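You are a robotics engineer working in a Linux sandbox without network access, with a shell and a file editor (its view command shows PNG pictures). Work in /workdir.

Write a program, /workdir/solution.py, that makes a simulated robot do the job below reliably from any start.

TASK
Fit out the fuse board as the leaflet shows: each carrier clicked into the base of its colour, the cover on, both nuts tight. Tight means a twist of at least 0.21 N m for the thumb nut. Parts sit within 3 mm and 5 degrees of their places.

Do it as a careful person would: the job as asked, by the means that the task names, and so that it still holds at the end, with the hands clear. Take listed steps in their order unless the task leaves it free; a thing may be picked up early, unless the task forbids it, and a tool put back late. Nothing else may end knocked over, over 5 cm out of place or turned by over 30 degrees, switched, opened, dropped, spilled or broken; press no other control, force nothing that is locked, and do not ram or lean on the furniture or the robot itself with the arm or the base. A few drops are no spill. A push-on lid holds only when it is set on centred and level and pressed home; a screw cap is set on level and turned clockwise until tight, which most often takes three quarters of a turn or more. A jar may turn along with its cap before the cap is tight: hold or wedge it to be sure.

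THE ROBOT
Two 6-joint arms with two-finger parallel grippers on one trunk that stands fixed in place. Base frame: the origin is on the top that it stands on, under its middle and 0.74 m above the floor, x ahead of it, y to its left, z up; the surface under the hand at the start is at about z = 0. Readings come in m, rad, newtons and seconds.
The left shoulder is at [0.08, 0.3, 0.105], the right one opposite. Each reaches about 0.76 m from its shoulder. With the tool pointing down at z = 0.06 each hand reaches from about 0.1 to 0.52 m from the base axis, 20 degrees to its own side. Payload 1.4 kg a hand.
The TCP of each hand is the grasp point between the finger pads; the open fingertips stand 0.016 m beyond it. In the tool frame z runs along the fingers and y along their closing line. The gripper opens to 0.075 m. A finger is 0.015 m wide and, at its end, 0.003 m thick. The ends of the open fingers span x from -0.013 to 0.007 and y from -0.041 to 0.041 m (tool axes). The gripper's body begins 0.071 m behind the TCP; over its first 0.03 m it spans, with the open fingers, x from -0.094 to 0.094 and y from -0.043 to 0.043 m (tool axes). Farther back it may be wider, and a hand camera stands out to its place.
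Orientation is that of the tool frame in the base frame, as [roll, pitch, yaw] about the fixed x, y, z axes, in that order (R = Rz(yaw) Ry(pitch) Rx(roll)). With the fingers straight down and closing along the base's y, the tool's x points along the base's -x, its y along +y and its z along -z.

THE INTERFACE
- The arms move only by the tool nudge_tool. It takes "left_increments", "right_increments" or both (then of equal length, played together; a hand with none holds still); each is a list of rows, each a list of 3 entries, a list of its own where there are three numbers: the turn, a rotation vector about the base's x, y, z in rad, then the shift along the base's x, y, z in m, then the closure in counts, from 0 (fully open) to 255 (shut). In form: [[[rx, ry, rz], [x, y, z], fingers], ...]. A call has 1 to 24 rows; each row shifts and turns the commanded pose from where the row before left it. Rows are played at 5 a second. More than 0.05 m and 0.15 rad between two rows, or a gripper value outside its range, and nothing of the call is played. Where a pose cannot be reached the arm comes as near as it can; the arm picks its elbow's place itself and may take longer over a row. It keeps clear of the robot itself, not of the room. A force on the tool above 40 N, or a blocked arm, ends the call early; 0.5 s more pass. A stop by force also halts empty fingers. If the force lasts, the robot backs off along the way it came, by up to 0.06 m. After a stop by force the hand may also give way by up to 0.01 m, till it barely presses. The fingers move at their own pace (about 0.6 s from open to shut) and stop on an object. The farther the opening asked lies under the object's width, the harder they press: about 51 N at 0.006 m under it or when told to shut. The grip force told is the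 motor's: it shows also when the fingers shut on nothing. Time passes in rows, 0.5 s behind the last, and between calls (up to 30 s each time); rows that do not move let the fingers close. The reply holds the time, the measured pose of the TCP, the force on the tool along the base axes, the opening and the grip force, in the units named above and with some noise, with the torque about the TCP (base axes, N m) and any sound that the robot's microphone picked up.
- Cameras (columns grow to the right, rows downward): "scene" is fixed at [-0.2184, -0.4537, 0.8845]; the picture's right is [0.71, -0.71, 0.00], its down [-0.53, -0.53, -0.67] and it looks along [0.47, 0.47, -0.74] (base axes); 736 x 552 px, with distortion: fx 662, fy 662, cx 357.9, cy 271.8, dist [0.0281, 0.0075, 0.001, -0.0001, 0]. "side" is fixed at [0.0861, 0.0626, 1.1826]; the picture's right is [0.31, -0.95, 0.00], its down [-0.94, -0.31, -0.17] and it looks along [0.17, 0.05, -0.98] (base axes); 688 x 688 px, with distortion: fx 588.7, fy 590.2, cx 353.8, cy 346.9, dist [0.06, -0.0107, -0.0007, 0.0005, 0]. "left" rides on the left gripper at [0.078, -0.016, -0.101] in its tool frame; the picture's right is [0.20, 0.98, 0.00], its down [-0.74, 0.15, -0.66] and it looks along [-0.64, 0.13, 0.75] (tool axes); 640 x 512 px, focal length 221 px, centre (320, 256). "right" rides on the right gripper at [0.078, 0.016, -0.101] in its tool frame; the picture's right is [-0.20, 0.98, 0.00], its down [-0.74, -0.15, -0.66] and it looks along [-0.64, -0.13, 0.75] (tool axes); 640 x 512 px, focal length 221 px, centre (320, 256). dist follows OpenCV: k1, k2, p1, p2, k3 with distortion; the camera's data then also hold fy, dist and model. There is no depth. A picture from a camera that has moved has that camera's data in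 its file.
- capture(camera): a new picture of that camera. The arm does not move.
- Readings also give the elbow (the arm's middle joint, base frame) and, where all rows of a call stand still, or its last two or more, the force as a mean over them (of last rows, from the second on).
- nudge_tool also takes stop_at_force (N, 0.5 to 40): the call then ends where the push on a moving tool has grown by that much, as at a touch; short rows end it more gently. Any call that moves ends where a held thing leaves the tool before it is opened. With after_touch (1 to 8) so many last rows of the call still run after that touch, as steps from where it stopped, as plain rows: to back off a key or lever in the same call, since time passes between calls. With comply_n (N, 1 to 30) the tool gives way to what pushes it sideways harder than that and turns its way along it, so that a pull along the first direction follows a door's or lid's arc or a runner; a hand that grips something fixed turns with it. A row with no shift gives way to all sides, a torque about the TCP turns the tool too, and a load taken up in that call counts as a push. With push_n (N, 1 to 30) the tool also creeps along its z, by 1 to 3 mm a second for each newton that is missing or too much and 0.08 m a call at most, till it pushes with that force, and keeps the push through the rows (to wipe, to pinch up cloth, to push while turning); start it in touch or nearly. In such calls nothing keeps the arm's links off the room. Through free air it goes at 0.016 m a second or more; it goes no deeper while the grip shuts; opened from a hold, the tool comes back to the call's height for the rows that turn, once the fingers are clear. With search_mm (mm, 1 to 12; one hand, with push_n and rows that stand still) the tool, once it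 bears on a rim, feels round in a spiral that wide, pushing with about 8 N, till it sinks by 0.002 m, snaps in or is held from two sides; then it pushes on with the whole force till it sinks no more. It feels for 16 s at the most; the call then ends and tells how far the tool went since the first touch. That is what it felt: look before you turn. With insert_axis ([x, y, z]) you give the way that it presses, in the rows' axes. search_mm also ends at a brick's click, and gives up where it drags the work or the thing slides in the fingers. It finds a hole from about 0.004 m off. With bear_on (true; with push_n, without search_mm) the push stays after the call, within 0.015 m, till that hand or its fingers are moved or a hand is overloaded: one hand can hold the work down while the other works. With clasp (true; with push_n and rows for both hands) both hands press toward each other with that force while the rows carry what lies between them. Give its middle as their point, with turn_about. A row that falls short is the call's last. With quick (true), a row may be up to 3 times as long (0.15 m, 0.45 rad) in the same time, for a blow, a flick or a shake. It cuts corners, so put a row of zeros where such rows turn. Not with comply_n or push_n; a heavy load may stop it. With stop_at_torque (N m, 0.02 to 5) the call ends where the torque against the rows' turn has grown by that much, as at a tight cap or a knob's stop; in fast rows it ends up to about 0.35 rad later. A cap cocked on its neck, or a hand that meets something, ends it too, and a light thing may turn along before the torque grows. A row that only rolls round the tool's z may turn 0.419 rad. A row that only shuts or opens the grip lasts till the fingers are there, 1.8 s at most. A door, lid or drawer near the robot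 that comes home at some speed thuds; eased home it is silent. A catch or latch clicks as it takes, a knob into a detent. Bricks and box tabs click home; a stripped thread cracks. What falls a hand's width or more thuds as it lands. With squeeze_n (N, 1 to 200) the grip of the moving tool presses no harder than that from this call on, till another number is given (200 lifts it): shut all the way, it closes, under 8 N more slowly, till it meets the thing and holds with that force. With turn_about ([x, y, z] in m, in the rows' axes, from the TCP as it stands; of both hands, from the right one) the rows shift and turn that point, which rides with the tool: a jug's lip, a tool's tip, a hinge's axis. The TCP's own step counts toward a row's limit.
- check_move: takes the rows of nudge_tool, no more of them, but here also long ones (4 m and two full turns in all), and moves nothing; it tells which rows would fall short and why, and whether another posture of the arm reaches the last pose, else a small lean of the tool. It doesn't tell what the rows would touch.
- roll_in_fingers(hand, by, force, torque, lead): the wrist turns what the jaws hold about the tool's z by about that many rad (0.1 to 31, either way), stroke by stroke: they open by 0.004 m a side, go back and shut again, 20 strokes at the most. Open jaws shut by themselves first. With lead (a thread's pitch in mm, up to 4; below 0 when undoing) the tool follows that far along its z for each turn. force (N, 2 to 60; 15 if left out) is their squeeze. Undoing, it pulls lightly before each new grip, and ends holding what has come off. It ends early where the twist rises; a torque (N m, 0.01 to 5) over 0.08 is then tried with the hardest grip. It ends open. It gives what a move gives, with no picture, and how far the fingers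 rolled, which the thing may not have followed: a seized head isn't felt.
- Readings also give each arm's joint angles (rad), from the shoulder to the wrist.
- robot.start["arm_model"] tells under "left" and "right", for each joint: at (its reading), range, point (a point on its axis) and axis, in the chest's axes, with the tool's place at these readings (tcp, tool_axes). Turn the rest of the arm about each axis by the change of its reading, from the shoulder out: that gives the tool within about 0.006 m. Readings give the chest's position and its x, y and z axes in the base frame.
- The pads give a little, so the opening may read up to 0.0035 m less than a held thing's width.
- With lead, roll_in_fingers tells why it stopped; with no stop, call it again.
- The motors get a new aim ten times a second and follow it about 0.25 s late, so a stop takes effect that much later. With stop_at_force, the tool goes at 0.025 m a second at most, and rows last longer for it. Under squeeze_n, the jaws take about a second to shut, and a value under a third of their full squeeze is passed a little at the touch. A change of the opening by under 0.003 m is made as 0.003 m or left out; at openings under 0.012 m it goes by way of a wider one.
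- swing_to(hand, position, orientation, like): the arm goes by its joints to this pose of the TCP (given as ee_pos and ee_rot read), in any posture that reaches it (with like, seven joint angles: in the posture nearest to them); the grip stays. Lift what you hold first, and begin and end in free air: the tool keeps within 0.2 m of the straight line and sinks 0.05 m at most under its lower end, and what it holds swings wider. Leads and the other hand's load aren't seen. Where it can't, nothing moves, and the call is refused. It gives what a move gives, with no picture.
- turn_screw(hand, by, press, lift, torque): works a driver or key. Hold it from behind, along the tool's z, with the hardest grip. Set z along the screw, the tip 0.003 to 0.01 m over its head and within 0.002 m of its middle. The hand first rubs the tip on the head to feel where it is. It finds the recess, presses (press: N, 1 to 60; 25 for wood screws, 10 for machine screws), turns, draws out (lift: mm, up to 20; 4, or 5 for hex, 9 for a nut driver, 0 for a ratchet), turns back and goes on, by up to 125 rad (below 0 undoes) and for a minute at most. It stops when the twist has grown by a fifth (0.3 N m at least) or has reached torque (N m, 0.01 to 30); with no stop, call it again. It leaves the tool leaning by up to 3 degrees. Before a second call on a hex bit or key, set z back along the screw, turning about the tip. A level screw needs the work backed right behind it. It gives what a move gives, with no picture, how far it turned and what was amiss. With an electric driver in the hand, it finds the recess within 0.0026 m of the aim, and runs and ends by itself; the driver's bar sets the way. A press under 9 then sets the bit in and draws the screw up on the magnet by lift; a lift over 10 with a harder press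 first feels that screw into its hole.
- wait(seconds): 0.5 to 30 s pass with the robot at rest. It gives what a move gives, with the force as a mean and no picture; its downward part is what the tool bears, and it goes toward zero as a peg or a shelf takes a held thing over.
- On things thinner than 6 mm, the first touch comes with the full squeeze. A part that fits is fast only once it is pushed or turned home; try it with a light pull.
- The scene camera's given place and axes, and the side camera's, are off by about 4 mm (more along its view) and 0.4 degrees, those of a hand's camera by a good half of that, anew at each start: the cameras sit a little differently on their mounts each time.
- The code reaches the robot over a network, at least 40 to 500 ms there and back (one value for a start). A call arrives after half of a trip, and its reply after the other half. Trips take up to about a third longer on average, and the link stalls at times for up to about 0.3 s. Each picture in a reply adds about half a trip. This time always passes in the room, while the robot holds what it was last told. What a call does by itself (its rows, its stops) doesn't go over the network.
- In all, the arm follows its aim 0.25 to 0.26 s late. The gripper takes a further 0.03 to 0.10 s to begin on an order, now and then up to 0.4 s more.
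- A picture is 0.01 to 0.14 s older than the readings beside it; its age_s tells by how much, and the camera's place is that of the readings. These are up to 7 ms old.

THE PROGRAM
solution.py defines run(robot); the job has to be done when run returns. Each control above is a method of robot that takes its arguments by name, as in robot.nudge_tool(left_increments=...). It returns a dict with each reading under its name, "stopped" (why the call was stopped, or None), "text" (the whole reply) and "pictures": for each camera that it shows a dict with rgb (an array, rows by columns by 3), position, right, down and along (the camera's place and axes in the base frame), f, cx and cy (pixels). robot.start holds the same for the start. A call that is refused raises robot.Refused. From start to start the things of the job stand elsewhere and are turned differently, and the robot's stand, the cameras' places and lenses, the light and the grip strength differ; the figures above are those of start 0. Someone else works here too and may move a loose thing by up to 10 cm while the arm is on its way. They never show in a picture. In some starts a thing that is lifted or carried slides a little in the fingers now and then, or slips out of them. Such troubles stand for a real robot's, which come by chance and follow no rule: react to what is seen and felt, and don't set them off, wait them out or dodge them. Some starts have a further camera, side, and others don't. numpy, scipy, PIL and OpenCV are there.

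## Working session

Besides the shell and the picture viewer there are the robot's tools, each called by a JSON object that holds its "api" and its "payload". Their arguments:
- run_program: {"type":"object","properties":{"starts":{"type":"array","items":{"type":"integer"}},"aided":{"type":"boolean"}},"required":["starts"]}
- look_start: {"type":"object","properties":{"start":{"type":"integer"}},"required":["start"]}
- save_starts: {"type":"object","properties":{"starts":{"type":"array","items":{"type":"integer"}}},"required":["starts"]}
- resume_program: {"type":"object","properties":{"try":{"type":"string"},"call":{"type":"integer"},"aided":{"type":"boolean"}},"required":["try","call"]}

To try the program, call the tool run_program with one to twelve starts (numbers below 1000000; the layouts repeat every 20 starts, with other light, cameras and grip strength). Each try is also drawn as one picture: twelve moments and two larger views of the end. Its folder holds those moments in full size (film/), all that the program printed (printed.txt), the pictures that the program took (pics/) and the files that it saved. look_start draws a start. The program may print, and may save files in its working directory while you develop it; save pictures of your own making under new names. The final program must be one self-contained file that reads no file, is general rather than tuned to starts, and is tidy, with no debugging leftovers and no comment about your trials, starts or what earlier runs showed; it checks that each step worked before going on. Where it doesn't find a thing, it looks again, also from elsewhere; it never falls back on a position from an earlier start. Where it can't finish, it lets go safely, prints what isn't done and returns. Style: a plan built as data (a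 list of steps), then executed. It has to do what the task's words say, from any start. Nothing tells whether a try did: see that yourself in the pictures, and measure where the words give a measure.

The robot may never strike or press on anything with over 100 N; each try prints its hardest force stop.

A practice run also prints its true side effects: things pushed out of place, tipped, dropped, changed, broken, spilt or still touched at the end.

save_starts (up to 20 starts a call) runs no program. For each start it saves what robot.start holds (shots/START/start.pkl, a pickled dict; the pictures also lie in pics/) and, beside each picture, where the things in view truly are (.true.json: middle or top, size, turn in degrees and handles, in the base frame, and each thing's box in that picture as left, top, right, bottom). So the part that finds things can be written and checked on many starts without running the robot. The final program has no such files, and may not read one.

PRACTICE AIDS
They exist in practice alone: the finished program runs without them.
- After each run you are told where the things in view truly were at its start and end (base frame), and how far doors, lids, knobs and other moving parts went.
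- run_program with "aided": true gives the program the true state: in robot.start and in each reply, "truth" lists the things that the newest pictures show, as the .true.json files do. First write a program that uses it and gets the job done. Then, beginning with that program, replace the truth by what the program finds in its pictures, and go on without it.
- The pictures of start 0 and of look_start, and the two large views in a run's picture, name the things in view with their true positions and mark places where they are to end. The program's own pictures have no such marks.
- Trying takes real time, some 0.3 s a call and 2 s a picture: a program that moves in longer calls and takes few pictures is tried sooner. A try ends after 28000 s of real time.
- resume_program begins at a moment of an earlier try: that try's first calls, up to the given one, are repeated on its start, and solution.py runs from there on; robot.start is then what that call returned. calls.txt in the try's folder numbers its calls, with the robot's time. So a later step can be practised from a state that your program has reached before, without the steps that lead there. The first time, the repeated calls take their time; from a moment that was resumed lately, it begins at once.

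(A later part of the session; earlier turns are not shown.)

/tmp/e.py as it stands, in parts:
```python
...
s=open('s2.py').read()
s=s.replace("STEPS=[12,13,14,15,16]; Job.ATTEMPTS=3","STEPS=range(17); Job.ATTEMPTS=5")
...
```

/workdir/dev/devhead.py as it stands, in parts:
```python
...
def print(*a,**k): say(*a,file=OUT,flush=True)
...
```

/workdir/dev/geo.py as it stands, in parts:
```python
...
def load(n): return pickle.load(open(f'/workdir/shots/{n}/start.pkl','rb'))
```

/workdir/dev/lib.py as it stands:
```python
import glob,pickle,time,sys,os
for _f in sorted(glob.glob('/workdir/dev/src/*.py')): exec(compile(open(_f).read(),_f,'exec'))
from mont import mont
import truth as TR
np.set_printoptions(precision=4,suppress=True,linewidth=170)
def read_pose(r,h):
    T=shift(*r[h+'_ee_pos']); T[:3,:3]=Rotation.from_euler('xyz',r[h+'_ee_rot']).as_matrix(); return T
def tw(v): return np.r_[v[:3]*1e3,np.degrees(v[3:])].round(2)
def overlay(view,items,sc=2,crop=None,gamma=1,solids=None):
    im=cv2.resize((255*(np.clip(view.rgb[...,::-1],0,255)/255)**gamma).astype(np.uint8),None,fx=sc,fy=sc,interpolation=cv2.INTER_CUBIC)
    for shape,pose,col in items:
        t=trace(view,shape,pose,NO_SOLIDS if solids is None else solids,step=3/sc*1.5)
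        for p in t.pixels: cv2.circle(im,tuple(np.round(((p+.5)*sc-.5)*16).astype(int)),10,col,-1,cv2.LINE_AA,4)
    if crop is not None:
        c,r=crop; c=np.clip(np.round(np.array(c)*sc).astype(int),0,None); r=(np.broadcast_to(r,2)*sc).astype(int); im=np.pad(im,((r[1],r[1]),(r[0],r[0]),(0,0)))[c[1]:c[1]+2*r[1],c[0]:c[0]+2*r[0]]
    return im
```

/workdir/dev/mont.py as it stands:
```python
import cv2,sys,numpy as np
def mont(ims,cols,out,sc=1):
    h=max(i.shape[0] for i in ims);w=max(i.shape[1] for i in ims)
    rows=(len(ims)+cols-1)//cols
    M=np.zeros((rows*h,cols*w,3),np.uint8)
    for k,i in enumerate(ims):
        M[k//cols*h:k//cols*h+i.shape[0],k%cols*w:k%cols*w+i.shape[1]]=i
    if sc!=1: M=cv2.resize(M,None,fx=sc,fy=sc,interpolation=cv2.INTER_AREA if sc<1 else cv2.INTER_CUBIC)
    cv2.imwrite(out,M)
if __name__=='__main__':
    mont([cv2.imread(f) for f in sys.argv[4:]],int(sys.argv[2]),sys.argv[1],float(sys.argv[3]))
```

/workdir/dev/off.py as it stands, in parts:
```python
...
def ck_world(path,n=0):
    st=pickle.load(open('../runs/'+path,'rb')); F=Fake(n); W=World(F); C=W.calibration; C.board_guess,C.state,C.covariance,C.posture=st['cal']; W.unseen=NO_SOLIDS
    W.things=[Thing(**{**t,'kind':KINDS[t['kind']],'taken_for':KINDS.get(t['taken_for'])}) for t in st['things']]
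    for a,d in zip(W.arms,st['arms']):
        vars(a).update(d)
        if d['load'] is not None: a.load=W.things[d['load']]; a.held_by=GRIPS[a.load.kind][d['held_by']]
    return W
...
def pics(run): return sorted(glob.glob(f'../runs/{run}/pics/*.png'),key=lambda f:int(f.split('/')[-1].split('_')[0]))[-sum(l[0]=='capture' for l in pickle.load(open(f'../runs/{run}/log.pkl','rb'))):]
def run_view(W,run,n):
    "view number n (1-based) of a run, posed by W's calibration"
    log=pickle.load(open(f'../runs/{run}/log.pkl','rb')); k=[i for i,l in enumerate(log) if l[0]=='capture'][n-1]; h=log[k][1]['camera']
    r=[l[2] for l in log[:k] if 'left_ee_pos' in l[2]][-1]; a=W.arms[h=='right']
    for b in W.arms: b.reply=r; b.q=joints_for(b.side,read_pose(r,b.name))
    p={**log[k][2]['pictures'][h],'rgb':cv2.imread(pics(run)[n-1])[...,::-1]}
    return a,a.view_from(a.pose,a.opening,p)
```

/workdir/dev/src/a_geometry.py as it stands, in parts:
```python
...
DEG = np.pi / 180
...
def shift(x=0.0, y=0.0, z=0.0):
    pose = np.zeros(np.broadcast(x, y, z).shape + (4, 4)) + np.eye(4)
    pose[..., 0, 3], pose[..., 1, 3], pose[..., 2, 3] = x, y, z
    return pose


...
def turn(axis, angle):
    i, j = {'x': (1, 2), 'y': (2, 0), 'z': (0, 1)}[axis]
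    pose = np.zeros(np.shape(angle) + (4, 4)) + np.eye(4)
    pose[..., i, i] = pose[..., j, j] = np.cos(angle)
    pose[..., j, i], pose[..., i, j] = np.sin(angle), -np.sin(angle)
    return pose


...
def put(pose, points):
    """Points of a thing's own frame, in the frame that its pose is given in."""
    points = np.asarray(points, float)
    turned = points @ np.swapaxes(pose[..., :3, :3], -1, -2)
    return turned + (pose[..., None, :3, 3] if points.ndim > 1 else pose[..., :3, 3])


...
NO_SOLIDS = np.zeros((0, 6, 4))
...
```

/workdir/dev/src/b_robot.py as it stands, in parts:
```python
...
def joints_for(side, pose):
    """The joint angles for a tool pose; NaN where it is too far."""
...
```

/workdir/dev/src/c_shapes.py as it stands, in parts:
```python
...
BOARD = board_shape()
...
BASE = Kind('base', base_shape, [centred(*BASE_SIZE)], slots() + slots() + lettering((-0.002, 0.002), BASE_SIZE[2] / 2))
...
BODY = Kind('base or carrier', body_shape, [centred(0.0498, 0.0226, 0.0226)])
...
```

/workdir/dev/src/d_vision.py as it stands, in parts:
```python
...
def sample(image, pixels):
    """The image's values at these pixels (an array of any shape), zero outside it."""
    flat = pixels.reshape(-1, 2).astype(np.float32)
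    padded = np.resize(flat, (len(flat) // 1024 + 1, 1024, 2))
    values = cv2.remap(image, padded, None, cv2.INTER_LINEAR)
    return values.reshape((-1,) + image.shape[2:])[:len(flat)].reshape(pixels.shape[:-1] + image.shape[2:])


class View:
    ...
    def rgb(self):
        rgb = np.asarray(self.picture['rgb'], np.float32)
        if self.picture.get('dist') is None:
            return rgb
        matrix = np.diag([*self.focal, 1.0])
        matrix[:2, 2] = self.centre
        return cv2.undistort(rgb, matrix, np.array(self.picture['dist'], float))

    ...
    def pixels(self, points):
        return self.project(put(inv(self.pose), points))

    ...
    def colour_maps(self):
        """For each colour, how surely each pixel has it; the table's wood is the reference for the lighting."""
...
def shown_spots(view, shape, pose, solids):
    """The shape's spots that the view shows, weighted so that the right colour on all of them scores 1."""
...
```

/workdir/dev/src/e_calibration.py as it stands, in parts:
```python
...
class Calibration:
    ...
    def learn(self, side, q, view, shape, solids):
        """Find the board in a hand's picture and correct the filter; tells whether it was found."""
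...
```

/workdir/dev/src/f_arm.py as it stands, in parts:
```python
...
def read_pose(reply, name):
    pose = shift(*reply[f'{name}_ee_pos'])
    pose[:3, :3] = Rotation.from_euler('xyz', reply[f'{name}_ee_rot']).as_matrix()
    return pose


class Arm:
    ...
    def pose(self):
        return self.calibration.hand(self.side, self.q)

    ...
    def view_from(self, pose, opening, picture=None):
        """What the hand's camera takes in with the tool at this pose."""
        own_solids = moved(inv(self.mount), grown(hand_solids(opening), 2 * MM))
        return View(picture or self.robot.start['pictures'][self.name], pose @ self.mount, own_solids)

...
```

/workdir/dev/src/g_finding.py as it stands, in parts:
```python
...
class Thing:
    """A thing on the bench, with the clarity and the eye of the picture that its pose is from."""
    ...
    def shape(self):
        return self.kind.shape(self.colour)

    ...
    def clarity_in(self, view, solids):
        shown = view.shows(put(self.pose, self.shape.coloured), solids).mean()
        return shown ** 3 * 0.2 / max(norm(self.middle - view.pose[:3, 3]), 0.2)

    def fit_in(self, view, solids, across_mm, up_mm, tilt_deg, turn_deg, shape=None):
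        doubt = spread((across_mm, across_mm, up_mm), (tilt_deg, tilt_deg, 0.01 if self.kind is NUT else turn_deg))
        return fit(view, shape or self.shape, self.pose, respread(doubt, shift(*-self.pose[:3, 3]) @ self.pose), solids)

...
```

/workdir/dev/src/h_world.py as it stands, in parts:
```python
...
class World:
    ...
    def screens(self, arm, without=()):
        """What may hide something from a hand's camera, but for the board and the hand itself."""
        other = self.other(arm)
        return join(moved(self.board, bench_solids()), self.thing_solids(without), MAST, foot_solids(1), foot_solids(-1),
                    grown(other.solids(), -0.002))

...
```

View /workdir/runs/037_start242/film/00_0s.png

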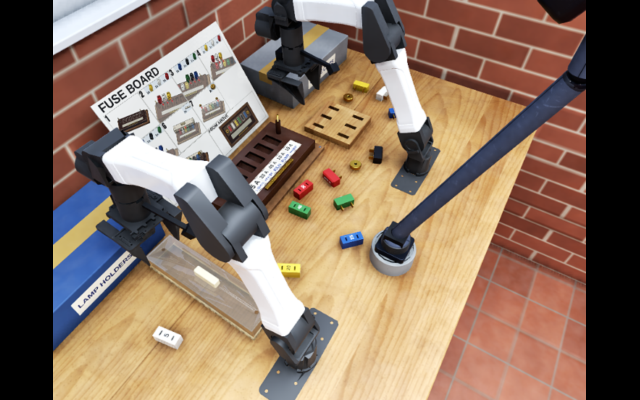

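View /workdir/runs/037_start242/film/11_10502s.png

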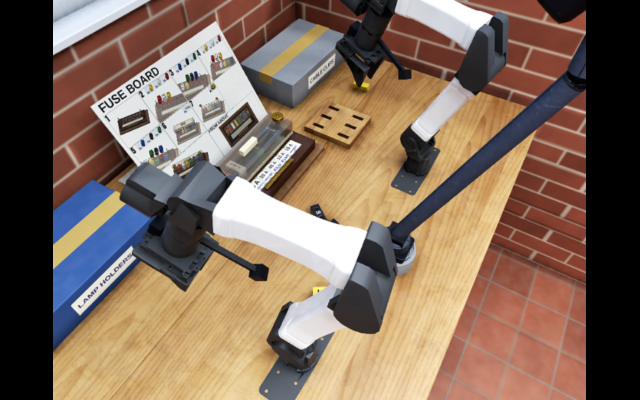

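```bash
cd /workdir/dev; cat off.py pv.py lg.py s2.py | head -120; sed -n 255,270p ../runs/037_start242/calls.txt | cut -c1-200
```

```text
# offline world from a checkpoint
exec(open('t_p.py').read())
KINDS={k.name:k for k in (BASE,CARRIER,BODY,NUT,COVER,HOLDER)}
def ck_world(path,n=0):
    st=pickle.load(open('../runs/'+path,'rb')); F=Fake(n); W=World(F); C=W.calibration; C.board_guess,C.state,C.covariance,C.posture=st['cal']; W.unseen=NO_SOLIDS
    W.things=[Thing(**{**t,'kind':KINDS[t['kind']],'taken_for':KINDS.get(t['taken_for'])}) for t in st['things']]
    for a,d in zip(W.arms,st['arms']):
        vars(a).update(d)
        if d['load'] is not None: a.load=W.things[d['load']]; a.held_by=GRIPS[a.load.kind][d['held_by']]
    return W
def setw(a,w): a.reply={**a.reply,a.name+'_width':w}
def pics(run): return sorted(glob.glob(f'../runs/{run}/pics/*.png'),key=lambda f:int(f.split('/')[-1].split('_')[0]))[-sum(l[0]=='capture' for l in pickle.load(open(f'../runs/{run}/log.pkl','rb'))):]
def run_view(W,run,n):
    "view number n (1-based) of a run, posed by W's calibration"
    log=pickle.load(open(f'../runs/{run}/log.pkl','rb')); k=[i for i,l in enumerate(log) if l[0]=='capture'][n-1]; h=log[k][1]['camera']
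    r=[l[2] for l in log[:k] if 'left_ee_pos' in l[2]][-1]; a=W.arms[h=='right']
    for b in W.arms: b.reply=r; b.q=joints_for(b.side,read_pose(r,b.name))
    p={**log[k][2]['pictures'][h],'rgb':cv2.imread(pics(run)[n-1])[...,::-1]}
    return a,a.view_from(a.pose,a.opening,p)
# pv.py run first last [cols] [crop]: montage of captured pictures by capture number
import sys,glob,cv2
from mont import mont
import pickle; run=glob.glob(f'../runs/{sys.argv[1]}*')[0]; fs=sorted(glob.glob(f'{run}/pics/*.png'),key=lambda f:int(f.split('/')[-1].split('_')[0]))[-sum(l[0]=='capture' for l in pickle.load(open(f'{run}/log.pkl','rb'))):]
ns=[int(a) for a in sys.argv[2].split(',')]; x0,x1,y0,y1=[int(a) for a in sys.argv[5].split(',')] if len(sys.argv)>5 else (0,640,0,512)
mont([cv2.imread(fs[n-1])[y0:y1,x0:x1] for n in ns],int(sys.argv[3]),'o.png',float(sys.argv[4]))
# lg.py run first last : calls in a log
import sys,pickle,glob,numpy as np
np.set_printoptions(precision=3,suppress=True,linewidth=200)
log=[l for l in pickle.load(open(glob.glob(f'../runs/{sys.argv[1]}*')[0]+'/log.pkl','rb')) if 'refused' not in l[2]]
for i in range(int(sys.argv[2]),int(sys.argv[3])+1):
    n,k,r=log[i]; h='left' if 'left_increments' in k or k.get('hand')=='left' or k.get('camera')=='left' else 'right'; inc=k.get(h+'_increments')
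    o={a:b for a,b in k.items() if 'incre' not in a and a not in('position','orientation','like')}
    if n=='capture': print(i,'capture',h); continue
    print(i,n[:5],h[0],'%d rows d%s g%d'%(len(inc),(np.sum([x[1] for x in inc],0)*1e3).round(1),inc[-1][2]) if inc else '',o,np.array(r[h+'_ee_pos']),np.array(r[h+'_joint angles'])[[0,1,3,4,5,6]].round(2),'F',r[h+'_contact_force'],'w%.1f'%(r[h+'_width']*1e3),(r['stopped'] or '')[:40])

STEPS=range(17); Job.ATTEMPTS=5
_fetch=Hands.fetch
def fetch(s,st):
    if not any(a.load for a in s.world.arms): checkpoint(s.world,RB,st.name)
    arm=_fetch(s,st); checkpoint(s.world,RB,st.name); return arm
Hands.fetch=fetch
_ws=Fitter.widest_stroke
def ws(s,n,st):
    checkpoint(s.world,RB,st.name); r=_ws(s,n,st); print('  stroke',r[0].name,'pitch %.0f sweep %.0f'%(np.arccos(-r[1][2,2])/DEG,r[2]/DEG)); return r
Fitter.widest_stroke=ws
_fo=Arm.follow
def fo(a,path,*b,**o):
    h0=heading(a.pose@DOWN); r=_fo(a,path,*b,**o)
    if 'stop_at_torque' in o and (not r or o['stop_at_torque']>.16): print('  twist',o['stop_at_torque'],r,'turned %.0f'%(((heading(a.pose@DOWN)-h0)/DEG+180)%360-180),'F',a.reply[a.name+'_contact_force'],'T',a.reply[a.name+'_ft_torque'],a.reply[a.name+'_gripper_force'])
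    return r
Arm.follow=fo
def run(robot):
    global RB
    RB=rb=Logged(robot)
    try:
        W,tag=restore(rb) if CK else (World(rb),None)
        J=Job(W); todo=[PLAN[i] for i in STEPS]
        if not CK: J.attempt('!!look',J.look_over); print('board',W.board[:2,3],heading(W.board)/DEG,rb.last['t'],[str(t) for t in W.things])
        else: todo=todo[[st.name for st in todo].index(tag):]
        failed=[]
        for st in todo:
            if any(f.colour==st.colour and (st.kind is not NUT or f.place[1,3]==st.place[1,3]) or f.kind is COVER for f in failed) or not J.attempt('!!'+st.name,J.fit,st): failed.append(st)
        todo=failed
        J.attempt('!!back',J.stand_back)
        say('left',[st.name for st in todo]); print('END',[st.name for st in todo],'cpu',time.process_time())
    except Exception as e: print(traceback.format_exc()); say(repr(e))
    finally: rb.save()
255 547.7 s capture
256 551.5 s nudge_tool
257 554.2 s nudge_tool
258 554.3 s capture
259 557.3 s nudge_tool
260 558.3 s nudge_tool
261 560.2 s nudge_tool
262 564.0 s nudge_tool
263 569.5 s nudge_tool
264 571.6 s nudge_tool
265 572.6 s nudge_tool
266 572.8 s capture
267 576.6 s wait
268 577.8 s wait
269 582.4 s nudge_tool
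270 582.5 s capture
```

```bash
cd /workdir/dev; python pv.py 037_start242 68,69,70,71 2 1.0; grep -n "" ../runs/037_start242/out.txt | sed -n 130,150p | cut -c1-200; grep -n -i "push\|side eff\|moved\|someone" ../runs/037_start242/printed.txt | head
```

```text
130:  loca 3864#1623 bf1 s0.87 c0.98 n82 [ 0.4314 -0.1627  0.0433]  base [0.433, -0.148, 0.044] y90.0 t0
131:  offs 1.1 -0.7 0.9
132:== the red carrier t=9320 call 3864 cpu 4051
133:  pick red carrier [ 0.229 -0.153  0.011] le18:0.72
134:  loca 3871#1625 bf1 s0.80 c0.94 n144 [ 0.2353 -0.1396  0.0114] rrier [0.234, -0.141, 0.011] y68.0 t90
135:  meas 3879#1626 bf1 90/90/90 hold [-0.65 -0.14  1.97  0.39 -0.21  0.13] w46.9 rel [-193.5  -84.4   38.1] rrier [0.236, -0.142, 0.038] y-65.0 t90
136:  meas 3883#1627 bf1 91/87/86 hold [-0.59 -0.07  1.88  0.39  0.06  0.08] w46.9 rel [-82.2 181.7  93.1] rrier [0.351, 0.136, 0.088] y98.0 t43
137:  loca 3887#1628 bf1 s0.82 c0.74 n85 [0.3586 0.1253 0.0917] rrier [0.351, 0.142, 0.086] y98.0 t44
138:  loca 3889#1629 bf1 s0.74 c0.75 n125 [0.3588 0.1255 0.0915] rrier [0.351, 0.142, 0.086] y98.0 t44
139:  meas 3898#1630 bf1 81/81/60 hold [-0.56  0.09  0.38 -0.33  0.18  0.57] w21.1 rel [-83.6 187.2  91.5] rrier [0.352, 0.142, 0.087] y98.0 t44
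140:== the red carrier t=9390 call 3898 cpu 4074
141:  meas 3903#1631 bf1 82/82/71 hold [-0.56  0.23  0.3  -0.14  0.01  0.26] w21.1 rel [ -3.5  99.6 111. ] rrier [0.43, 0.05, 0.104] y91.0 t1
142:  meas 3908#1632 bf1 87/74/65 hold [-0.71  0.32  0.46  0.09  0.03 -0.09] w21.1 rel [-3.2 96.3 84.2] rrier [0.431, 0.047, 0.077] y90.0 t7
143:  offs 2.5 6.8 0.4
144:  offs 2.5 6.8 0.4
145:   [3913 9420s] heard: snap
146:  loca 3917#1633 bf1 s0.80 c0.84 n100 [0.4355 0.032  0.0687] rrier [0.433, 0.047, 0.062] y90.0 t0
147:  offs 3.4 1.2 4.4
148:== the white carrier t=9423 call 3917 cpu 4079
149:  pick white carrier [ 0.253 -0.547  0.011] re42:0.83
150:  loca 3924#1635 bf0 s0.72 c0.78 n149 [ 0.2538 -0.5459  0.0145] rrier [0.268, -0.535, 0.011] y-5.0 t90
```

View /workdir/dev/o.png

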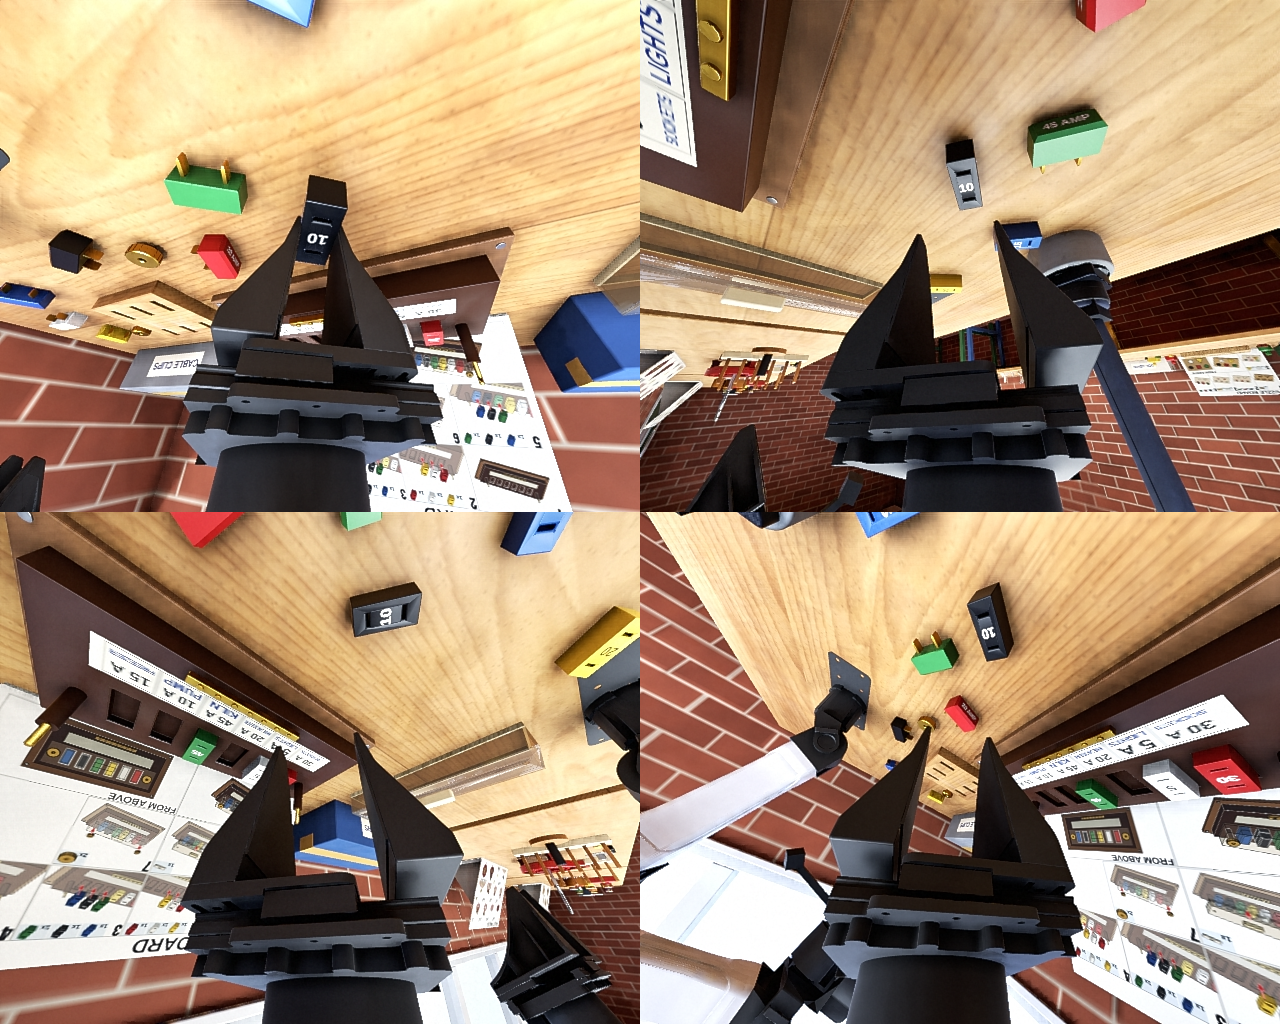

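```bash
cd /workdir/dev; cat src/d_vision.py; grep -n "def overlay" -A22 lib.py
```

```text
# ---------------------------------------------------------------------------- pictures

def camera_pose(picture):
    pose = shift(*picture['position'])
    u, _, vt = np.linalg.svd(np.array([picture['right'], picture['down'], picture['along']]).T)
    pose[:3, :3] = u @ vt
    return pose


def sample(image, pixels):
    """The image's values at these pixels (an array of any shape), zero outside it."""
    flat = pixels.reshape(-1, 2).astype(np.float32)
    padded = np.resize(flat, (len(flat) // 1024 + 1, 1024, 2))
    values = cv2.remap(image, padded, None, cv2.INTER_LINEAR)
    return values.reshape((-1,) + image.shape[2:])[:len(flat)].reshape(pixels.shape[:-1] + image.shape[2:])


class View:
    """A picture, the pose of its camera, and what stands in the camera's way (in the camera's frame)."""

    def __init__(self, picture, pose, own_solids=NO_SOLIDS):
        self.picture, self.pose, self.own_solids = picture, pose, own_solids
        self.focal = np.array([picture['f'], picture.get('fy', picture['f'])], float)
        self.centre = np.array([picture['cx'], picture['cy']]) - 0.5
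        self.size = np.array(np.shape(picture['rgb'])[1::-1])

    def rgb(self):
        rgb = np.asarray(self.picture['rgb'], np.float32)
        if self.picture.get('dist') is None:
            return rgb
        matrix = np.diag([*self.focal, 1.0])
        matrix[:2, 2] = self.centre
        return cv2.undistort(rgb, matrix, np.array(self.picture['dist'], float))

    def project(self, points):
        """Pixels for points of the camera's frame."""
        return points[..., :2] / np.maximum(points[..., 2:], 1e-4) * self.focal + self.centre

    def pixels(self, points):
        return self.project(put(inv(self.pose), points))

    def rays(self, pixels):
        plane = (pixels - self.centre) / self.focal
        return np.concatenate([plane, np.ones_like(plane[..., :1])], -1) @ self.pose[:3, :3].T

    def on_level(self, pixels, z):
        rays, eye = self.rays(pixels), self.pose[:3, 3]
        return eye + rays * (z - eye[2]) / np.minimum(rays[..., 2:], -1e-6)

    def shows(self, points, solids=NO_SOLIDS):
        """Which of these points lie in the picture with nothing in front of them."""
        local = put(inv(self.pose), points)
        pixels = self.project(local)
        shown = (local[:, 2] > 0.02) & (pixels > 4).all(1) & (pixels < self.size - 5).all(1)
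        shown[shown] = ~hidden(np.zeros(3), local[shown], join(self.own_solids, moved(inv(self.pose), solids)))
        return shown

    def edge_map(self):
        """How clearly an edge runs through each pixel, and which way: gx gx, gx gy, gy gy."""
        smooth = cv2.GaussianBlur(np.log(self.rgb + 25), (0, 0), 1.2)
        gx, gy = cv2.Sobel(smooth, -1, 1, 0) / 8, cv2.Sobel(smooth, -1, 0, 1) / 8
        tensor = np.stack([(gx * gx).sum(2), (gx * gy).sum(2), (gy * gy).sum(2)], -1)
        return tensor / (tensor[..., :1] + tensor[..., 2:] + 0.003)

    def colour_maps(self):
        """For each colour, how surely each pixel has it; the table's wood is the reference for the lighting."""
        rgb = cv2.GaussianBlur(self.rgb, (0, 0), 0.7) / 255
        hsv = cv2.cvtColor(rgb, cv2.COLOR_RGB2HSV)
        hue, saturation, value = (hsv[..., 0] + 60) % 360 - 60, hsv[..., 1], hsv[..., 2]
        wood = (abs(hue - 30) < 12) & (abs(saturation - 0.53) < 0.22) & (value > 0.3)
        wood_hue, wood_saturation, _ = np.median(np.r_[hsv[wood][::4], [(30, 0.53, 0)] * 500], axis=0)
        golden = hue - wood_hue + 35 * (saturation - wood_saturation)
        chroma = saturation * value
        coloured = ramp(chroma, 0.04, 0.08)
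        least = rgb.min(2)
        usual = [cv2.resize(cv2.medianBlur(np.uint8(255 * image[::4, ::4]), 25), tuple(self.size)) / np.float32(255)
                 for image in (least, value)]
        return {
            'cream': ramp(least - usual[0], 0.08, 0.22) * ramp(saturation, 0.5, 0.4),
            'dark': ramp(value / (usual[1] + 0.01), 0.7, 0.45),
            'red': ramp(hue + 22 - 28 * saturation, 9, 4) * ramp(hue, -35, -25) * ramp(chroma, 0.13, 0.2),
            'yellow': ramp(golden, 8, 13) * ramp(hue, 75, 66) * ramp(saturation, 0.2, 0.3) * coloured,
            'brass': ramp(golden, 4, 9) * ramp(hue, 75, 66) * ramp(saturation, 0.2, 0.3) * coloured,
            'green': ramp(hue, 62, 75) * ramp(hue, 185, 170) * ramp(saturation, 0.15, 0.25) * ramp(chroma, 0.03, 0.06),
            'blue': ramp(hue, 190, 200) * ramp(hue, 265, 250) * ramp(saturation, 0.3, 0.42) * coloured,
            'white': ramp(saturation, wood_saturation * 0.62, wood_saturation * 0.42) * ramp(value, 0.3, 0.45),
            'black': ramp(value, 0.42, 0.32) * ramp(rgb[..., 0] - rgb[..., 2], 0.08, 0.04) * ramp(chroma, 0.13, 0.08),
        }

    def nearest_edges(self, pixels, normals, reach):
        """For each pixel, how far along its normal the best edge lies, and how strong that is."""
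        steps = np.arange(-reach - 1.5, reach + 1.6, 0.5)
        line = pixels[:, None] + normals[:, None] * steps[:, None]
        sideways = (normals[:, ::-1] * (1, -1))[:, None]
        profile = sum(sample(self.rgb, line + k * sideways) for k in (-1, 0, 1)) / 3
        strength, sharpness = (norm(values[:, 4:] - values[:, :-4], axis=2) + norm(values[:, 3:-1] - values[:, 1:-3], axis=2)
                               for values in (profile, profile ** 2))
        strength /= profile.mean((1, 2))[:, None] + 50
        steps, rows = steps[3:-3], np.arange(len(pixels))
        peaks = strength[:, 1:-1] * (strength[:, 1:-1] >= np.maximum(strength[:, :-2], strength[:, 2:]))
        best = ((np.minimum(peaks, 1) + 0.05 * peaks) * np.exp(-0.8 * (steps / reach) ** 2)).argmax(1)
        # Bright sides bleed into dark ones; in squared values, which go as the light, they do not.
        exact = (sharpness[:, 1:-1] * (abs(steps - steps[best, None]) < 0.6)).argmax(1)
        before, middle, after = (sharpness[rows, exact + k] for k in range(3))
        curve = np.minimum(before - 2 * middle + after, -1e-6)
        return steps[exact] + np.clip(0.25 * (before - after) / curve, -0.4, 0.4), peaks[rows, best]


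@dataclass
class Trace:
    """Points along the edges of a shape that a view shows."""
    points: np.ndarray
    pixels: np.ndarray
    normals: np.ndarray
    edge: np.ndarray
    slopes: np.ndarray


def trace(view, shape, pose, solids, step=3.0):
    """Slopes tell how many pixels each point moves across its edge for a twist of the shape."""
    local = inv(view.pose) @ pose
    start, end, face, other = np.swapaxes(shape.edges, 0, 1)
    toward = inv(local)[:3, 3] - (start + end) / 2
    distance = norm(toward, axis=1)
    facing, facing_too = ((toward * normal).sum(1) > 0.03 * distance for normal in (face, other))
    rounded = ((face * other).sum(1) > 0.8) & (abs(face[:, 2] - other[:, 2]) < 0.01) & (face[:, 2] < 0.99)
    visible = np.where(rounded, facing != facing_too, facing | facing_too)
    length = norm(np.cross(end - start, toward), axis=1) / distance ** 2 * view.focal[0]
    counts = np.where(visible, np.clip(length / step, length > 1.5, 100), 0).astype(int)
    edge = np.repeat(np.arange(len(counts)), counts)
    share = (np.arange(len(edge)) - np.repeat(counts.cumsum() - counts, counts) + 1) / (counts[edge] + 1)
    points = start[edge] + (end - start)[edge] * share[:, None]
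    shown = view.shows(put(pose, points), join(solids, moved(pose, grown(shape.solids, -0.7 * MM))))
    points, edge = points[shown], edge[shown]
    seen = put(local, points)
    pixels = view.project(seen)
    along = view.project(put(local, points + (end - start)[edge] * 1e-3)) - pixels
    normals = along[:, ::-1] * (-1, 1) / (norm(along, axis=1, keepdims=True) + 1e-12)
    across = normals * view.focal / seen[:, 2:]
    push = np.c_[across, -(across * seen[:, :2]).sum(1) / seen[:, 2]] @ local[:3, :3]
    return Trace(points, pixels, normals, edge, np.c_[push, np.cross(points, push)])


@dataclass
class Fit:
    """A pose found in a picture; weight and pull are the normal equations of its edges, for a twist of it."""
    pose: np.ndarray
    support: float = 0.0
    count: int = 0
    colour: float = 0.0
    weight: np.ndarray = None
    pull: np.ndarray = None

    @property
    def merit(self):
        return self.support + 0.3 * max(self.colour, 0)


def shown_spots(view, shape, pose, solids):
    """The shape's spots that the view shows, weighted so that the right colour on all of them scores 1."""
    if shape.colour is None:
        return np.zeros((0, 3)), np.zeros(0)
    eye, points = put(inv(pose), view.pose[:3, 3]), shape.spots[:, :3]
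    in_line = (distances(points, shape.solids) > 0.003) & hidden(eye, 2 * points - eye, grown(shape.solids, 2 * MM))
    spots = shape.spots[view.shows(put(pose, points), solids) & ~in_line]
    return spots[:, :3], spots[:, 3] / np.where(spots[:, 3] > 0, (spots[:, 3] > 0).sum(), (spots[:, 3] < 0).sum())


def rough_fit(view, shape, pose, doubt, solids):
    """The twist, in standard deviations, that lays the shape best on the picture: a narrowing random search."""
    edges = trace(view, shape, pose, solids, step=5.0)
    spots, weights = shown_spots(view, shape, pose, solids)
    middle, scatter = np.zeros(doubt.shape[1]), np.eye(doubt.shape[1])
    if len(edges.points) < 8:
        return middle
    nx, ny = edges.normals.T
    match = np.c_[nx * nx - 0.35, 2 * nx * ny, ny * ny - 0.35] / len(nx)
    random, best = np.random.default_rng(0), middle
    for _ in range(10):
        unsure = np.median(norm(edges.slopes @ doubt @ scatter, axis=1))
        if unsure < 0.7:
            break
        blur = np.clip(0.4 * unsure, 0.5, 5)
        tries = middle + 1.2 * random.normal(size=(int(np.clip(250 * unsure, 400, 1500)), len(middle))) @ scatter.T
        tries[0] = best
        poses = inv(view.pose) @ pose @ twist(tries @ doubt.T)
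        on_edges = sample(cv2.GaussianBlur(view.edge_map, (0, 0), blur), view.project(put(poses, edges.points)))
        rating = 2 * np.einsum('tpk,pk->t', on_edges, match) - 0.002 * (tries ** 2).sum(1)
        if len(spots) and not shape.pale:
            colour = cv2.GaussianBlur(view.colour_maps[shape.colour], (0, 0), blur)
            rating += sample(colour, view.project(put(poses, spots))) @ weights
        leaders = tries[np.argsort(-rating)[:len(tries) // 25]]
        best, middle = leaders[0], leaders.mean(0)
        scatter = np.linalg.cholesky(0.85 * np.atleast_2d(np.cov(leaders.T)) + 0.1 * scatter @ scatter.T)
    return best


def fit(view, shape, pose, doubt, solids=NO_SOLIDS, search=True):
    """Lay a shape's edges on those of a picture, starting from a pose that is only this unsure."""
    amount = rough_fit(view, shape, pose, doubt, solids) if search else np.zeros(doubt.shape[1])
    for reach in (3.5, 2.5, 2.0, 1.5):
        found = pose @ twist(doubt @ amount)
        edges = trace(view, shape, found, solids)
        if len(edges.points) < 8:
            return Fit(pose)
        offsets, strength = view.nearest_edges(edges.pixels, edges.normals, reach)
        trust = np.clip(strength / 0.3, 0, 1) ** 2 / 0.3 ** 2 / np.maximum(1, np.bincount(edges.edge)[edges.edge] / 5)
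        slopes, step = edges.slopes @ doubt, np.zeros(len(amount))
        for _ in range(4):
            weights = trust / (1 + ((offsets - slopes @ step) / (0.35 * reach)) ** 2) ** 1.5
            step = np.linalg.solve((slopes.T * weights) @ slopes + np.eye(len(step)),
                                   (slopes.T * weights) @ offsets - amount)
        amount = amount + step
    left = offsets - slopes @ step
    support = np.mean(np.clip(strength / 0.25, 0, 1) * np.exp(-(left / 1.0) ** 2))
    weighted = edges.slopes.T * weights
    found = pose @ twist(doubt @ amount)
    spots, shares = shown_spots(view, shape, found, solids)
    colour = sample(view.colour_maps[shape.colour], view.pixels(put(found, spots))) @ shares if len(spots) else 0.0
    return Fit(found, support, len(left), colour, weighted @ edges.slopes, weighted @ left)

9:def overlay(view,items,sc=2,crop=None,gamma=1,solids=None):
10-    im=cv2.resize((255*(np.clip(view.rgb[...,::-1],0,255)/255)**gamma).astype(np.uint8),None,fx=sc,fy=sc,interpolation=cv2.INTER_CUBIC)
11-    for shape,pose,col in items:
12-        t=trace(view,shape,pose,NO_SOLIDS if solids is None else solids,step=3/sc*1.5)
13-        for p in t.pixels: cv2.circle(im,tuple(np.round(((p+.5)*sc-.5)*16).astype(int)),10,col,-1,cv2.LINE_AA,4)
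14-    if crop is not None:
15-        c,r=crop; c=np.clip(np.round(np.array(c)*sc).astype(int),0,None); r=(np.broadcast_to(r,2)*sc).astype(int); im=np.pad(im,((r[1],r[1]),(r[0],r[0]),(0,0)))[c[1]:c[1]+2*r[1],c[0]:c[0]+2*r[0]]
16-    return im
```

```bash
cd /workdir/dev; grep -n "pale" src/*.py | cut -c1-200; cat > y1.py <<'E'
exec(open('off.py').read())
from mont import mont
run='037_start242'
W=ck_world(run+'/ck_268.pkl')
ims=[]
for n in (69,70,71):
    a,v=run_view(W,run,n)
    W.calibration.learn(a.side,a.q,v,BOARD,W.screens(a))
    p=shift(.205,-.015,.011)@turn('z',(-127-2.5+90)*DEG)
    best=None
    for yaw in (-129,-39):
        t=Thing(BASE,'black',shift(.205,-.015,.012)@turn('z',yaw*DEG))
        f=t.fit_in(v,NO_SOLIDS,6,5,2,5,BODY.shape('black'))
        print(n,yaw,'%.2f %.2f %d'%(f.support,f.colour,f.count),f.pose[:3,3].round(3))
        if best is None or f.merit>best.merit: best=f
    c=v.pixels(best.pose[:3,3]); x,y=c.astype(int)
    print(v.rgb[y-4:y+5:4,x-10:x+11:10].reshape(-1,3))
    ims.append(overlay(v,[(BODY.shape('black'),best.pose,(0,0,255))],4,(c,55)))
    m=np.uint8(255*v.colour_maps['black'])[y-55:y+55,x-55:x+55]; ims.append(cv2.cvtColor(cv2.resize(m,None,fx=4,fy=4),cv2.COLOR_GRAY2BGR))
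mont(ims[::2]+ims[1::2],3,'o.png',1)
E
python y1.py
```

```text
src/c_shapes.py:10:    A pale colour serves to spot the thing, but not to find just how it lies.
src/c_shapes.py:16:    pale: bool = False
src/c_shapes.py:138:    return replace(shape, pale=True).painted(colour, np.c_[ring, np.full(20, top)], np.c_[others, np.full(18, top)])
src/c_shapes.py:151:    shape = replace(block(*HANDLE), pale=True) + Shape(np.r_[rim.edges, hood.edges[4:]])
src/d_vision.py:193:        if len(spots) and not shape.pale:
src/i_looking.py:47:        seen = convincing(found, thing.kind, expected=shape.pale)
src/i_looking.py:73:        seen = convincing(found, thing.kind, expected=not thing.loose or thing.shape.pale)
69 -129 0.49 0.20 78 [ 0.225 -0.013  0.013]
69 -39 0.85 0.24 60 [ 0.204 -0.013  0.012]
[[126. 132. 140.]
 [ 27.  30.  35.]
 [150. 158. 166.]
 [131. 141. 150.]
 [146. 154. 164.]
 [150. 157. 166.]
 [143. 150. 160.]
 [157. 165. 174.]
 [148. 156. 166.]]
70 -129 0.53 0.38 68 [ 0.226 -0.012  0.01 ]
70 -39 0.74 0.39 75 [ 0.205 -0.016  0.018]
[[ 75.  80.  90.]
 [ 63.  67.  75.]
 [132. 139. 149.]
 [102. 106. 115.]
 [255. 255. 255.]
 [122. 131. 141.]
 [ 48.  50.  59.]
 [255. 255. 255.]
 [119. 127. 138.]]
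71 -129 0.53 0.29 67 [ 0.185 -0.016  0.012]
71 -39 0.77 0.55 71 [ 0.205 -0.01   0.02 ]
[[101. 111. 128.]
 [ 53.  60.  75.]
 [ 35.  20.  10.]
 [ 87.  96. 112.]
 [ 66.  72.  85.]
 [ 32.  18.   9.]
 [ 57.  63.  73.]
 [255. 255. 255.]
 [ 31.  18.  12.]]
```

View /workdir/dev/o.png

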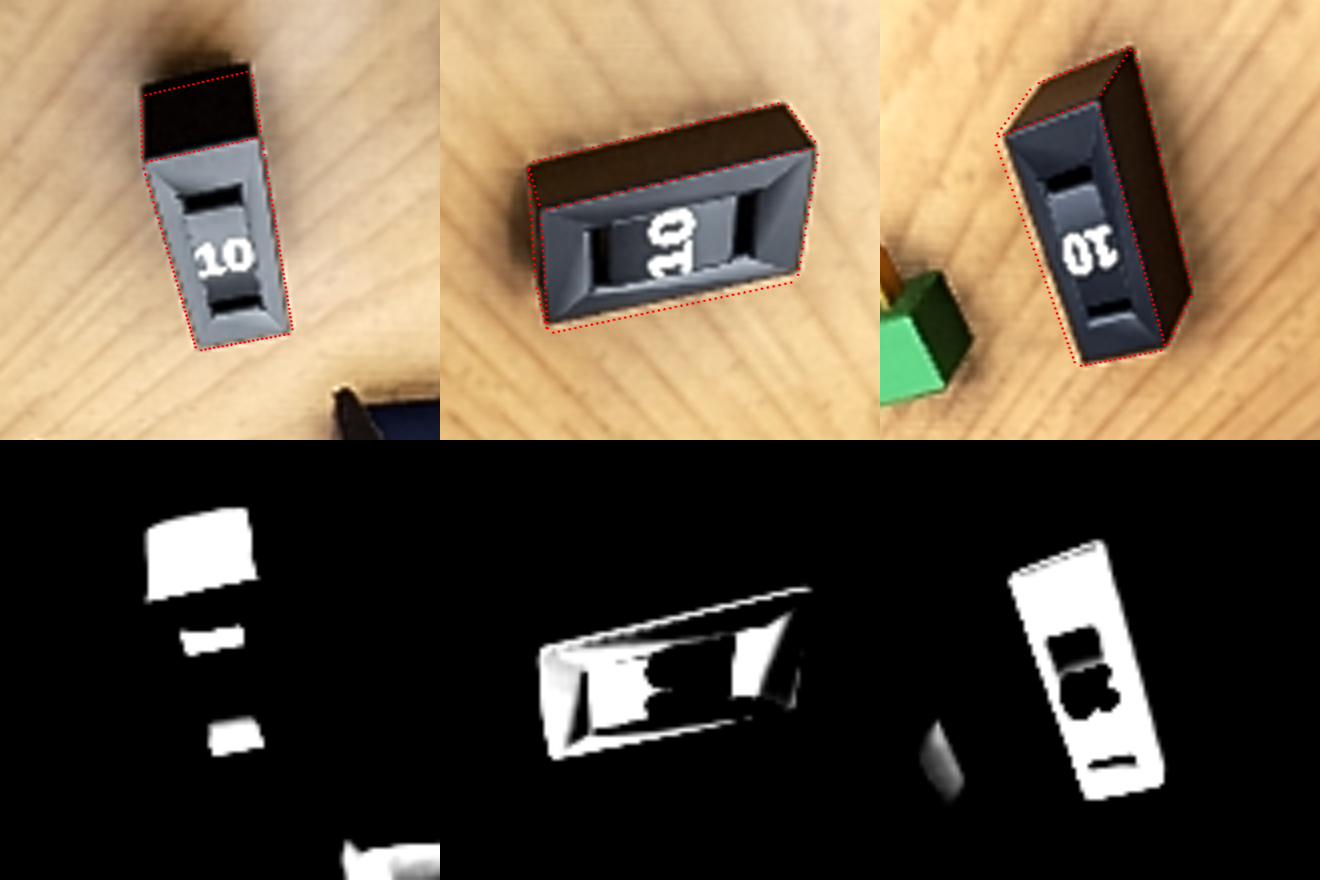

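```bash
cd /workdir/dev; cat devhead.py | head -60; python - <<'E'
import pickle
log=pickle.load(open('../runs/037_start246/log.pkl','rb'))
c=[l for l in log if l[0]=='capture'][20]
print(c[2].keys()); T=c[2].get('truth'); print(type(T)); print((T['things'] if isinstance(T,dict) else T)[:3])
E
sed -n 1,60p src/c_shapes.py | head -5; grep -n "def block_shape\|^BODY\|^BASE\|^CARRIER" -A3 src/c_shapes.py | head -40
```

```text
import pickle, time, builtins
say=builtins.print; OUT=open('out.txt','w')
def print(*a,**k): say(*a,file=OUT,flush=True)
def tw(v): return np.r_[v[:3]*1e3,np.degrees(v[3:])].round(2)
np.set_printoptions(precision=4,suppress=True,linewidth=200)
class Logged:
    def __init__(s,robot):
        s.r=robot; s.start=robot.start; s.Refused=robot.Refused; s.log=[('start',{},s.slim(robot.start))]; s.last=robot.start; s.start0=s.log[0][2]; s.n=0; s.truth=robot.start.get('truth')
    def slim(s,r): return {**r,'pictures':{c:{k:v for k,v in p.items() if k!='rgb'} for c,p in r.get('pictures',{}).items()}}
    def __getattr__(s,name):
        def call(**k):
            try: r=getattr(s.r,name)(**k)
            except s.Refused as e:
                s.log.append((name,k,{'refused':str(e)})); print('   REFUSED',name,str(e)[:200]); raise
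            s.n+=1; s.log.append((name,k,s.slim(r)))
            if 'truth' in r: s.truth=r['truth']
            if 't' in r: s.last=r
            extra=[l for l in r['text'].split('\n') if l and not l.startswith(('stops so far','left_','right_','chest','t:','left joints','right joints'))] if name!='capture' else []
            if extra: print('   [%d %.0fs]'%(s.n,s.last['t']),' | '.join(extra)[:330])
            return r
        return call
    def save(s): pickle.dump(s.log,open('log.pkl','wb'))
def part_pose(t):
    c=np.array(t['centre']); T=shift(*c)@turn('z',t['yaw']*DEG)
    if t['name']=='fuse base': return T@turn('z',90*DEG)
    if t['name']=='fuse carrier':
        if t['tilt']<20: return T@shift(z=.007)@turn('z',90*DEG)
        return T@turn('y',t['tilt']*DEG)@shift(z=.0068)@turn('z',90*DEG)
    return T

import traceback, base64
KINDS={k.name:k for k in (BASE,CARRIER,BODY,NUT,COVER,HOLDER)}
def checkpoint(W,rb,tag):
    C=W.calibration
    st=dict(tag=tag,start=rb.start0,n=rb.n,cal=(C.board_guess,C.state,C.covariance,C.posture),
      things=[{**vars(t),'kind':t.kind.name,'taken_for':t.taken_for and t.taken_for.name} for t in W.things],
      arms=[{**{k:v for k,v in vars(a).items() if k not in('robot','calibration','reply')},'load':a.load and W.things.index(a.load),'held_by':a.load and GRIPS[a.load.kind].index(a.held_by)} for a in W.arms])
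    pickle.dump(st,open('ck_%d.pkl'%rb.n,'wb')); print('== %s t=%.0f call %d cpu %.0f'%(tag,rb.last['t'],rb.n,time.process_time()),flush=True)
def restore(rb):
    st=pickle.loads(base64.b64decode(CK)); now=rb.start; rb.start0=st['start']; rb.n=st['n']
    rb.start={**st['start'],'pictures':{c:{**p,'rgb':np.zeros((512,640,3),np.uint8)} for c,p in st['start']['pictures'].items()}}
    W=World(rb); C=W.calibration; C.board_guess,C.state,C.covariance,C.posture=st['cal']; W.unseen=NO_SOLIDS
    W.things=[Thing(**{**t,'kind':KINDS[t['kind']],'taken_for':KINDS.get(t['taken_for'])}) for t in st['things']]
    for a,d in zip(W.arms,st['arms']):
        vars(a).update(d); a.reply=now if 'left_width' in now else rb.wait(seconds=.5)
        if d['load'] is not None: a.load=W.things[d['load']]; a.held_by=GRIPS[a.load.kind][d['held_by']]
    return W,st['tag']
dict_keys(['stopped', 'text', 'taken', 'truth', 'pictures'])
<class 'list'>
[{'name': 'fuse base', 'centre': [0.335, 0.061, 0.012], 'size': [0.022, 0.052, 0.024], 'yaw': -172.0, 'tilt': 0, 'foot_top_z': [0.0, 0.024]}, {'name': 'fuse base', 'centre': [0.399, 0.428, 0.012], 'size': [0.022, 0.052, 0.024], 'yaw': 78.0, 'tilt': 0, 'foot_top_z': [0.0, 0.024]}, {'name': 'fuse base', 'centre': [0.539, 0.189, 0.012], 'size': [0.022, 0.052, 0.024], 'yaw': 133.0, 'tilt': 0, 'foot_top_z': [0.0, 0.024]}]

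# ---------------------------------------------------------------------------- shapes of the things

@dataclass
class Shape:
90:BASE_SIZE = np.array([0.0516, 0.0217, 0.0239])
91:CARRIER_SIZE = np.array([0.0478, 0.0218, 0.023])
92-BLADE_SIZE = np.array([0.003, 0.0092, 0.0134])
93-BLADE_XS = (-0.014, 0.014)
94-
--
228:BASE = Kind('base', base_shape, [centred(*BASE_SIZE)], slots() + slots() + lettering((-0.002, 0.002), BASE_SIZE[2] / 2))
229:CARRIER = Kind('carrier', carrier_shape, [centred(*CARRIER_SIZE), ((-0.0153, 0.0153), (-0.005, 0.005), (-0.0255, 0))],
230-               blades() + lettering(np.linspace(-0.014, 0.014, 6), CARRIER_SIZE[2] / 2))
231:BODY = Kind('base or carrier', body_shape, [centred(0.0498, 0.0226, 0.0226)])
232-NUT = Kind('nut', nut_shape, [centred(1.8 * NUT_RADIUS, 1.8 * NUT_RADIUS, NUT_HEIGHT)])
233-COVER = Kind('cover', cover_shape, [HOOD, HANDLE])
234-HOLDER = Kind('holder', holder_shape, [centred(0.14, 0.15) + [(0, 0.02)]])
```

```bash
cd /workdir/dev; cat > y2.py <<'E'
exec(open('off.py').read())
import sys
runs=sorted(glob.glob('../runs/03[467]_*'))[int(sys.argv[1])::2]; out=[]
for rd in runs:
    run=rd.split('/')[-1]
    try:
        cks=sorted(glob.glob(rd+'/ck_*.pkl'),key=lambda f:int(f.split('_')[-1][:-4]))
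        log=pickle.load(open(rd+'/log.pkl','rb')); fs=pics(run)
        W=ck_world(run+'/'+cks[0].split('/')[-1]); n0=int(cks[0].split('_')[-1][:-4])
    except Exception as e: print(run,e); continue
    n=0; last=None; calls=0
    for l in log:
        if 'refused' in l[2]: continue
        calls+=1
        if 'left_ee_pos' in l[2]: last=l[2]
        if l[0]!='capture': continue
        n+=1
        if n>75: break
        if n<8: continue
        h=l[1]['camera']; a=W.arms[h=='right']
        for b in W.arms: b.reply=last; b.q=joints_for(b.side,read_pose(last,b.name))
        p={**l[2]['pictures'][h],'rgb':np.zeros((512,640,3),np.uint8)}; v=a.view_from(a.pose,a.opening,p)
        ts=[t for t in W.things if t.colour in('black','white') and t.clarity_in(v,W.screens(a,[t]))>.55]
        if not ts: continue
        p['rgb']=cv2.imread(fs[n-1])[...,::-1]; v=a.view_from(a.pose,a.opening,p)
        rgb=cv2.GaussianBlur(v.rgb,(0,0),.7)/255; val=rgb.max(2); hsv=cv2.cvtColor(rgb,cv2.COLOR_RGB2HSV); hue=(hsv[...,0]+60)%360-60
        wood=(abs(hue-30)<12)&(abs(hsv[...,1]-.53)<.22)&(val>.3); wd=np.median(np.r_[hsv[wood][::4],[(30,.53,0)]*500],0)
        usual=cv2.resize(cv2.medianBlur(np.uint8(255*val[::4,::4]),25),tuple(v.size))/np.float32(255)
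        for t in ts:
            S=W.screens(a,[t]); sh=replace(BODY.shape(t.colour),pale=True)
            f=t.fit_in(v,S,5,3,1.5,4,sh)
            if f.support>.72 and f.count>35:
                sp,w=shown_spots(v,sh,f.pose,S); px=v.pixels(put(f.pose,sp))
                out.append(dict(run=run,n=n,colour=t.colour,kind=t.kind.name,rgb=sample(rgb,px),usual=sample(usual,px),wood=wd,w=w,c=f.colour,s=f.support,px=px.mean(0)))
    print(run,len(out),flush=True)
pickle.dump(out,open('bw%s.pkl'%sys.argv[1],'wb'))
E
export OMP_NUM_THREADS=1; (time timeout 500 python y2.py 0 | tail -2) & timeout 500 python y2.py 1 | tail -2; wait
```

```text
037_start253 400
037_start256 424
037_start250 360
037_start255 385
real	4m5.449s
user	2m58.746s
sys	0m5.952s
```

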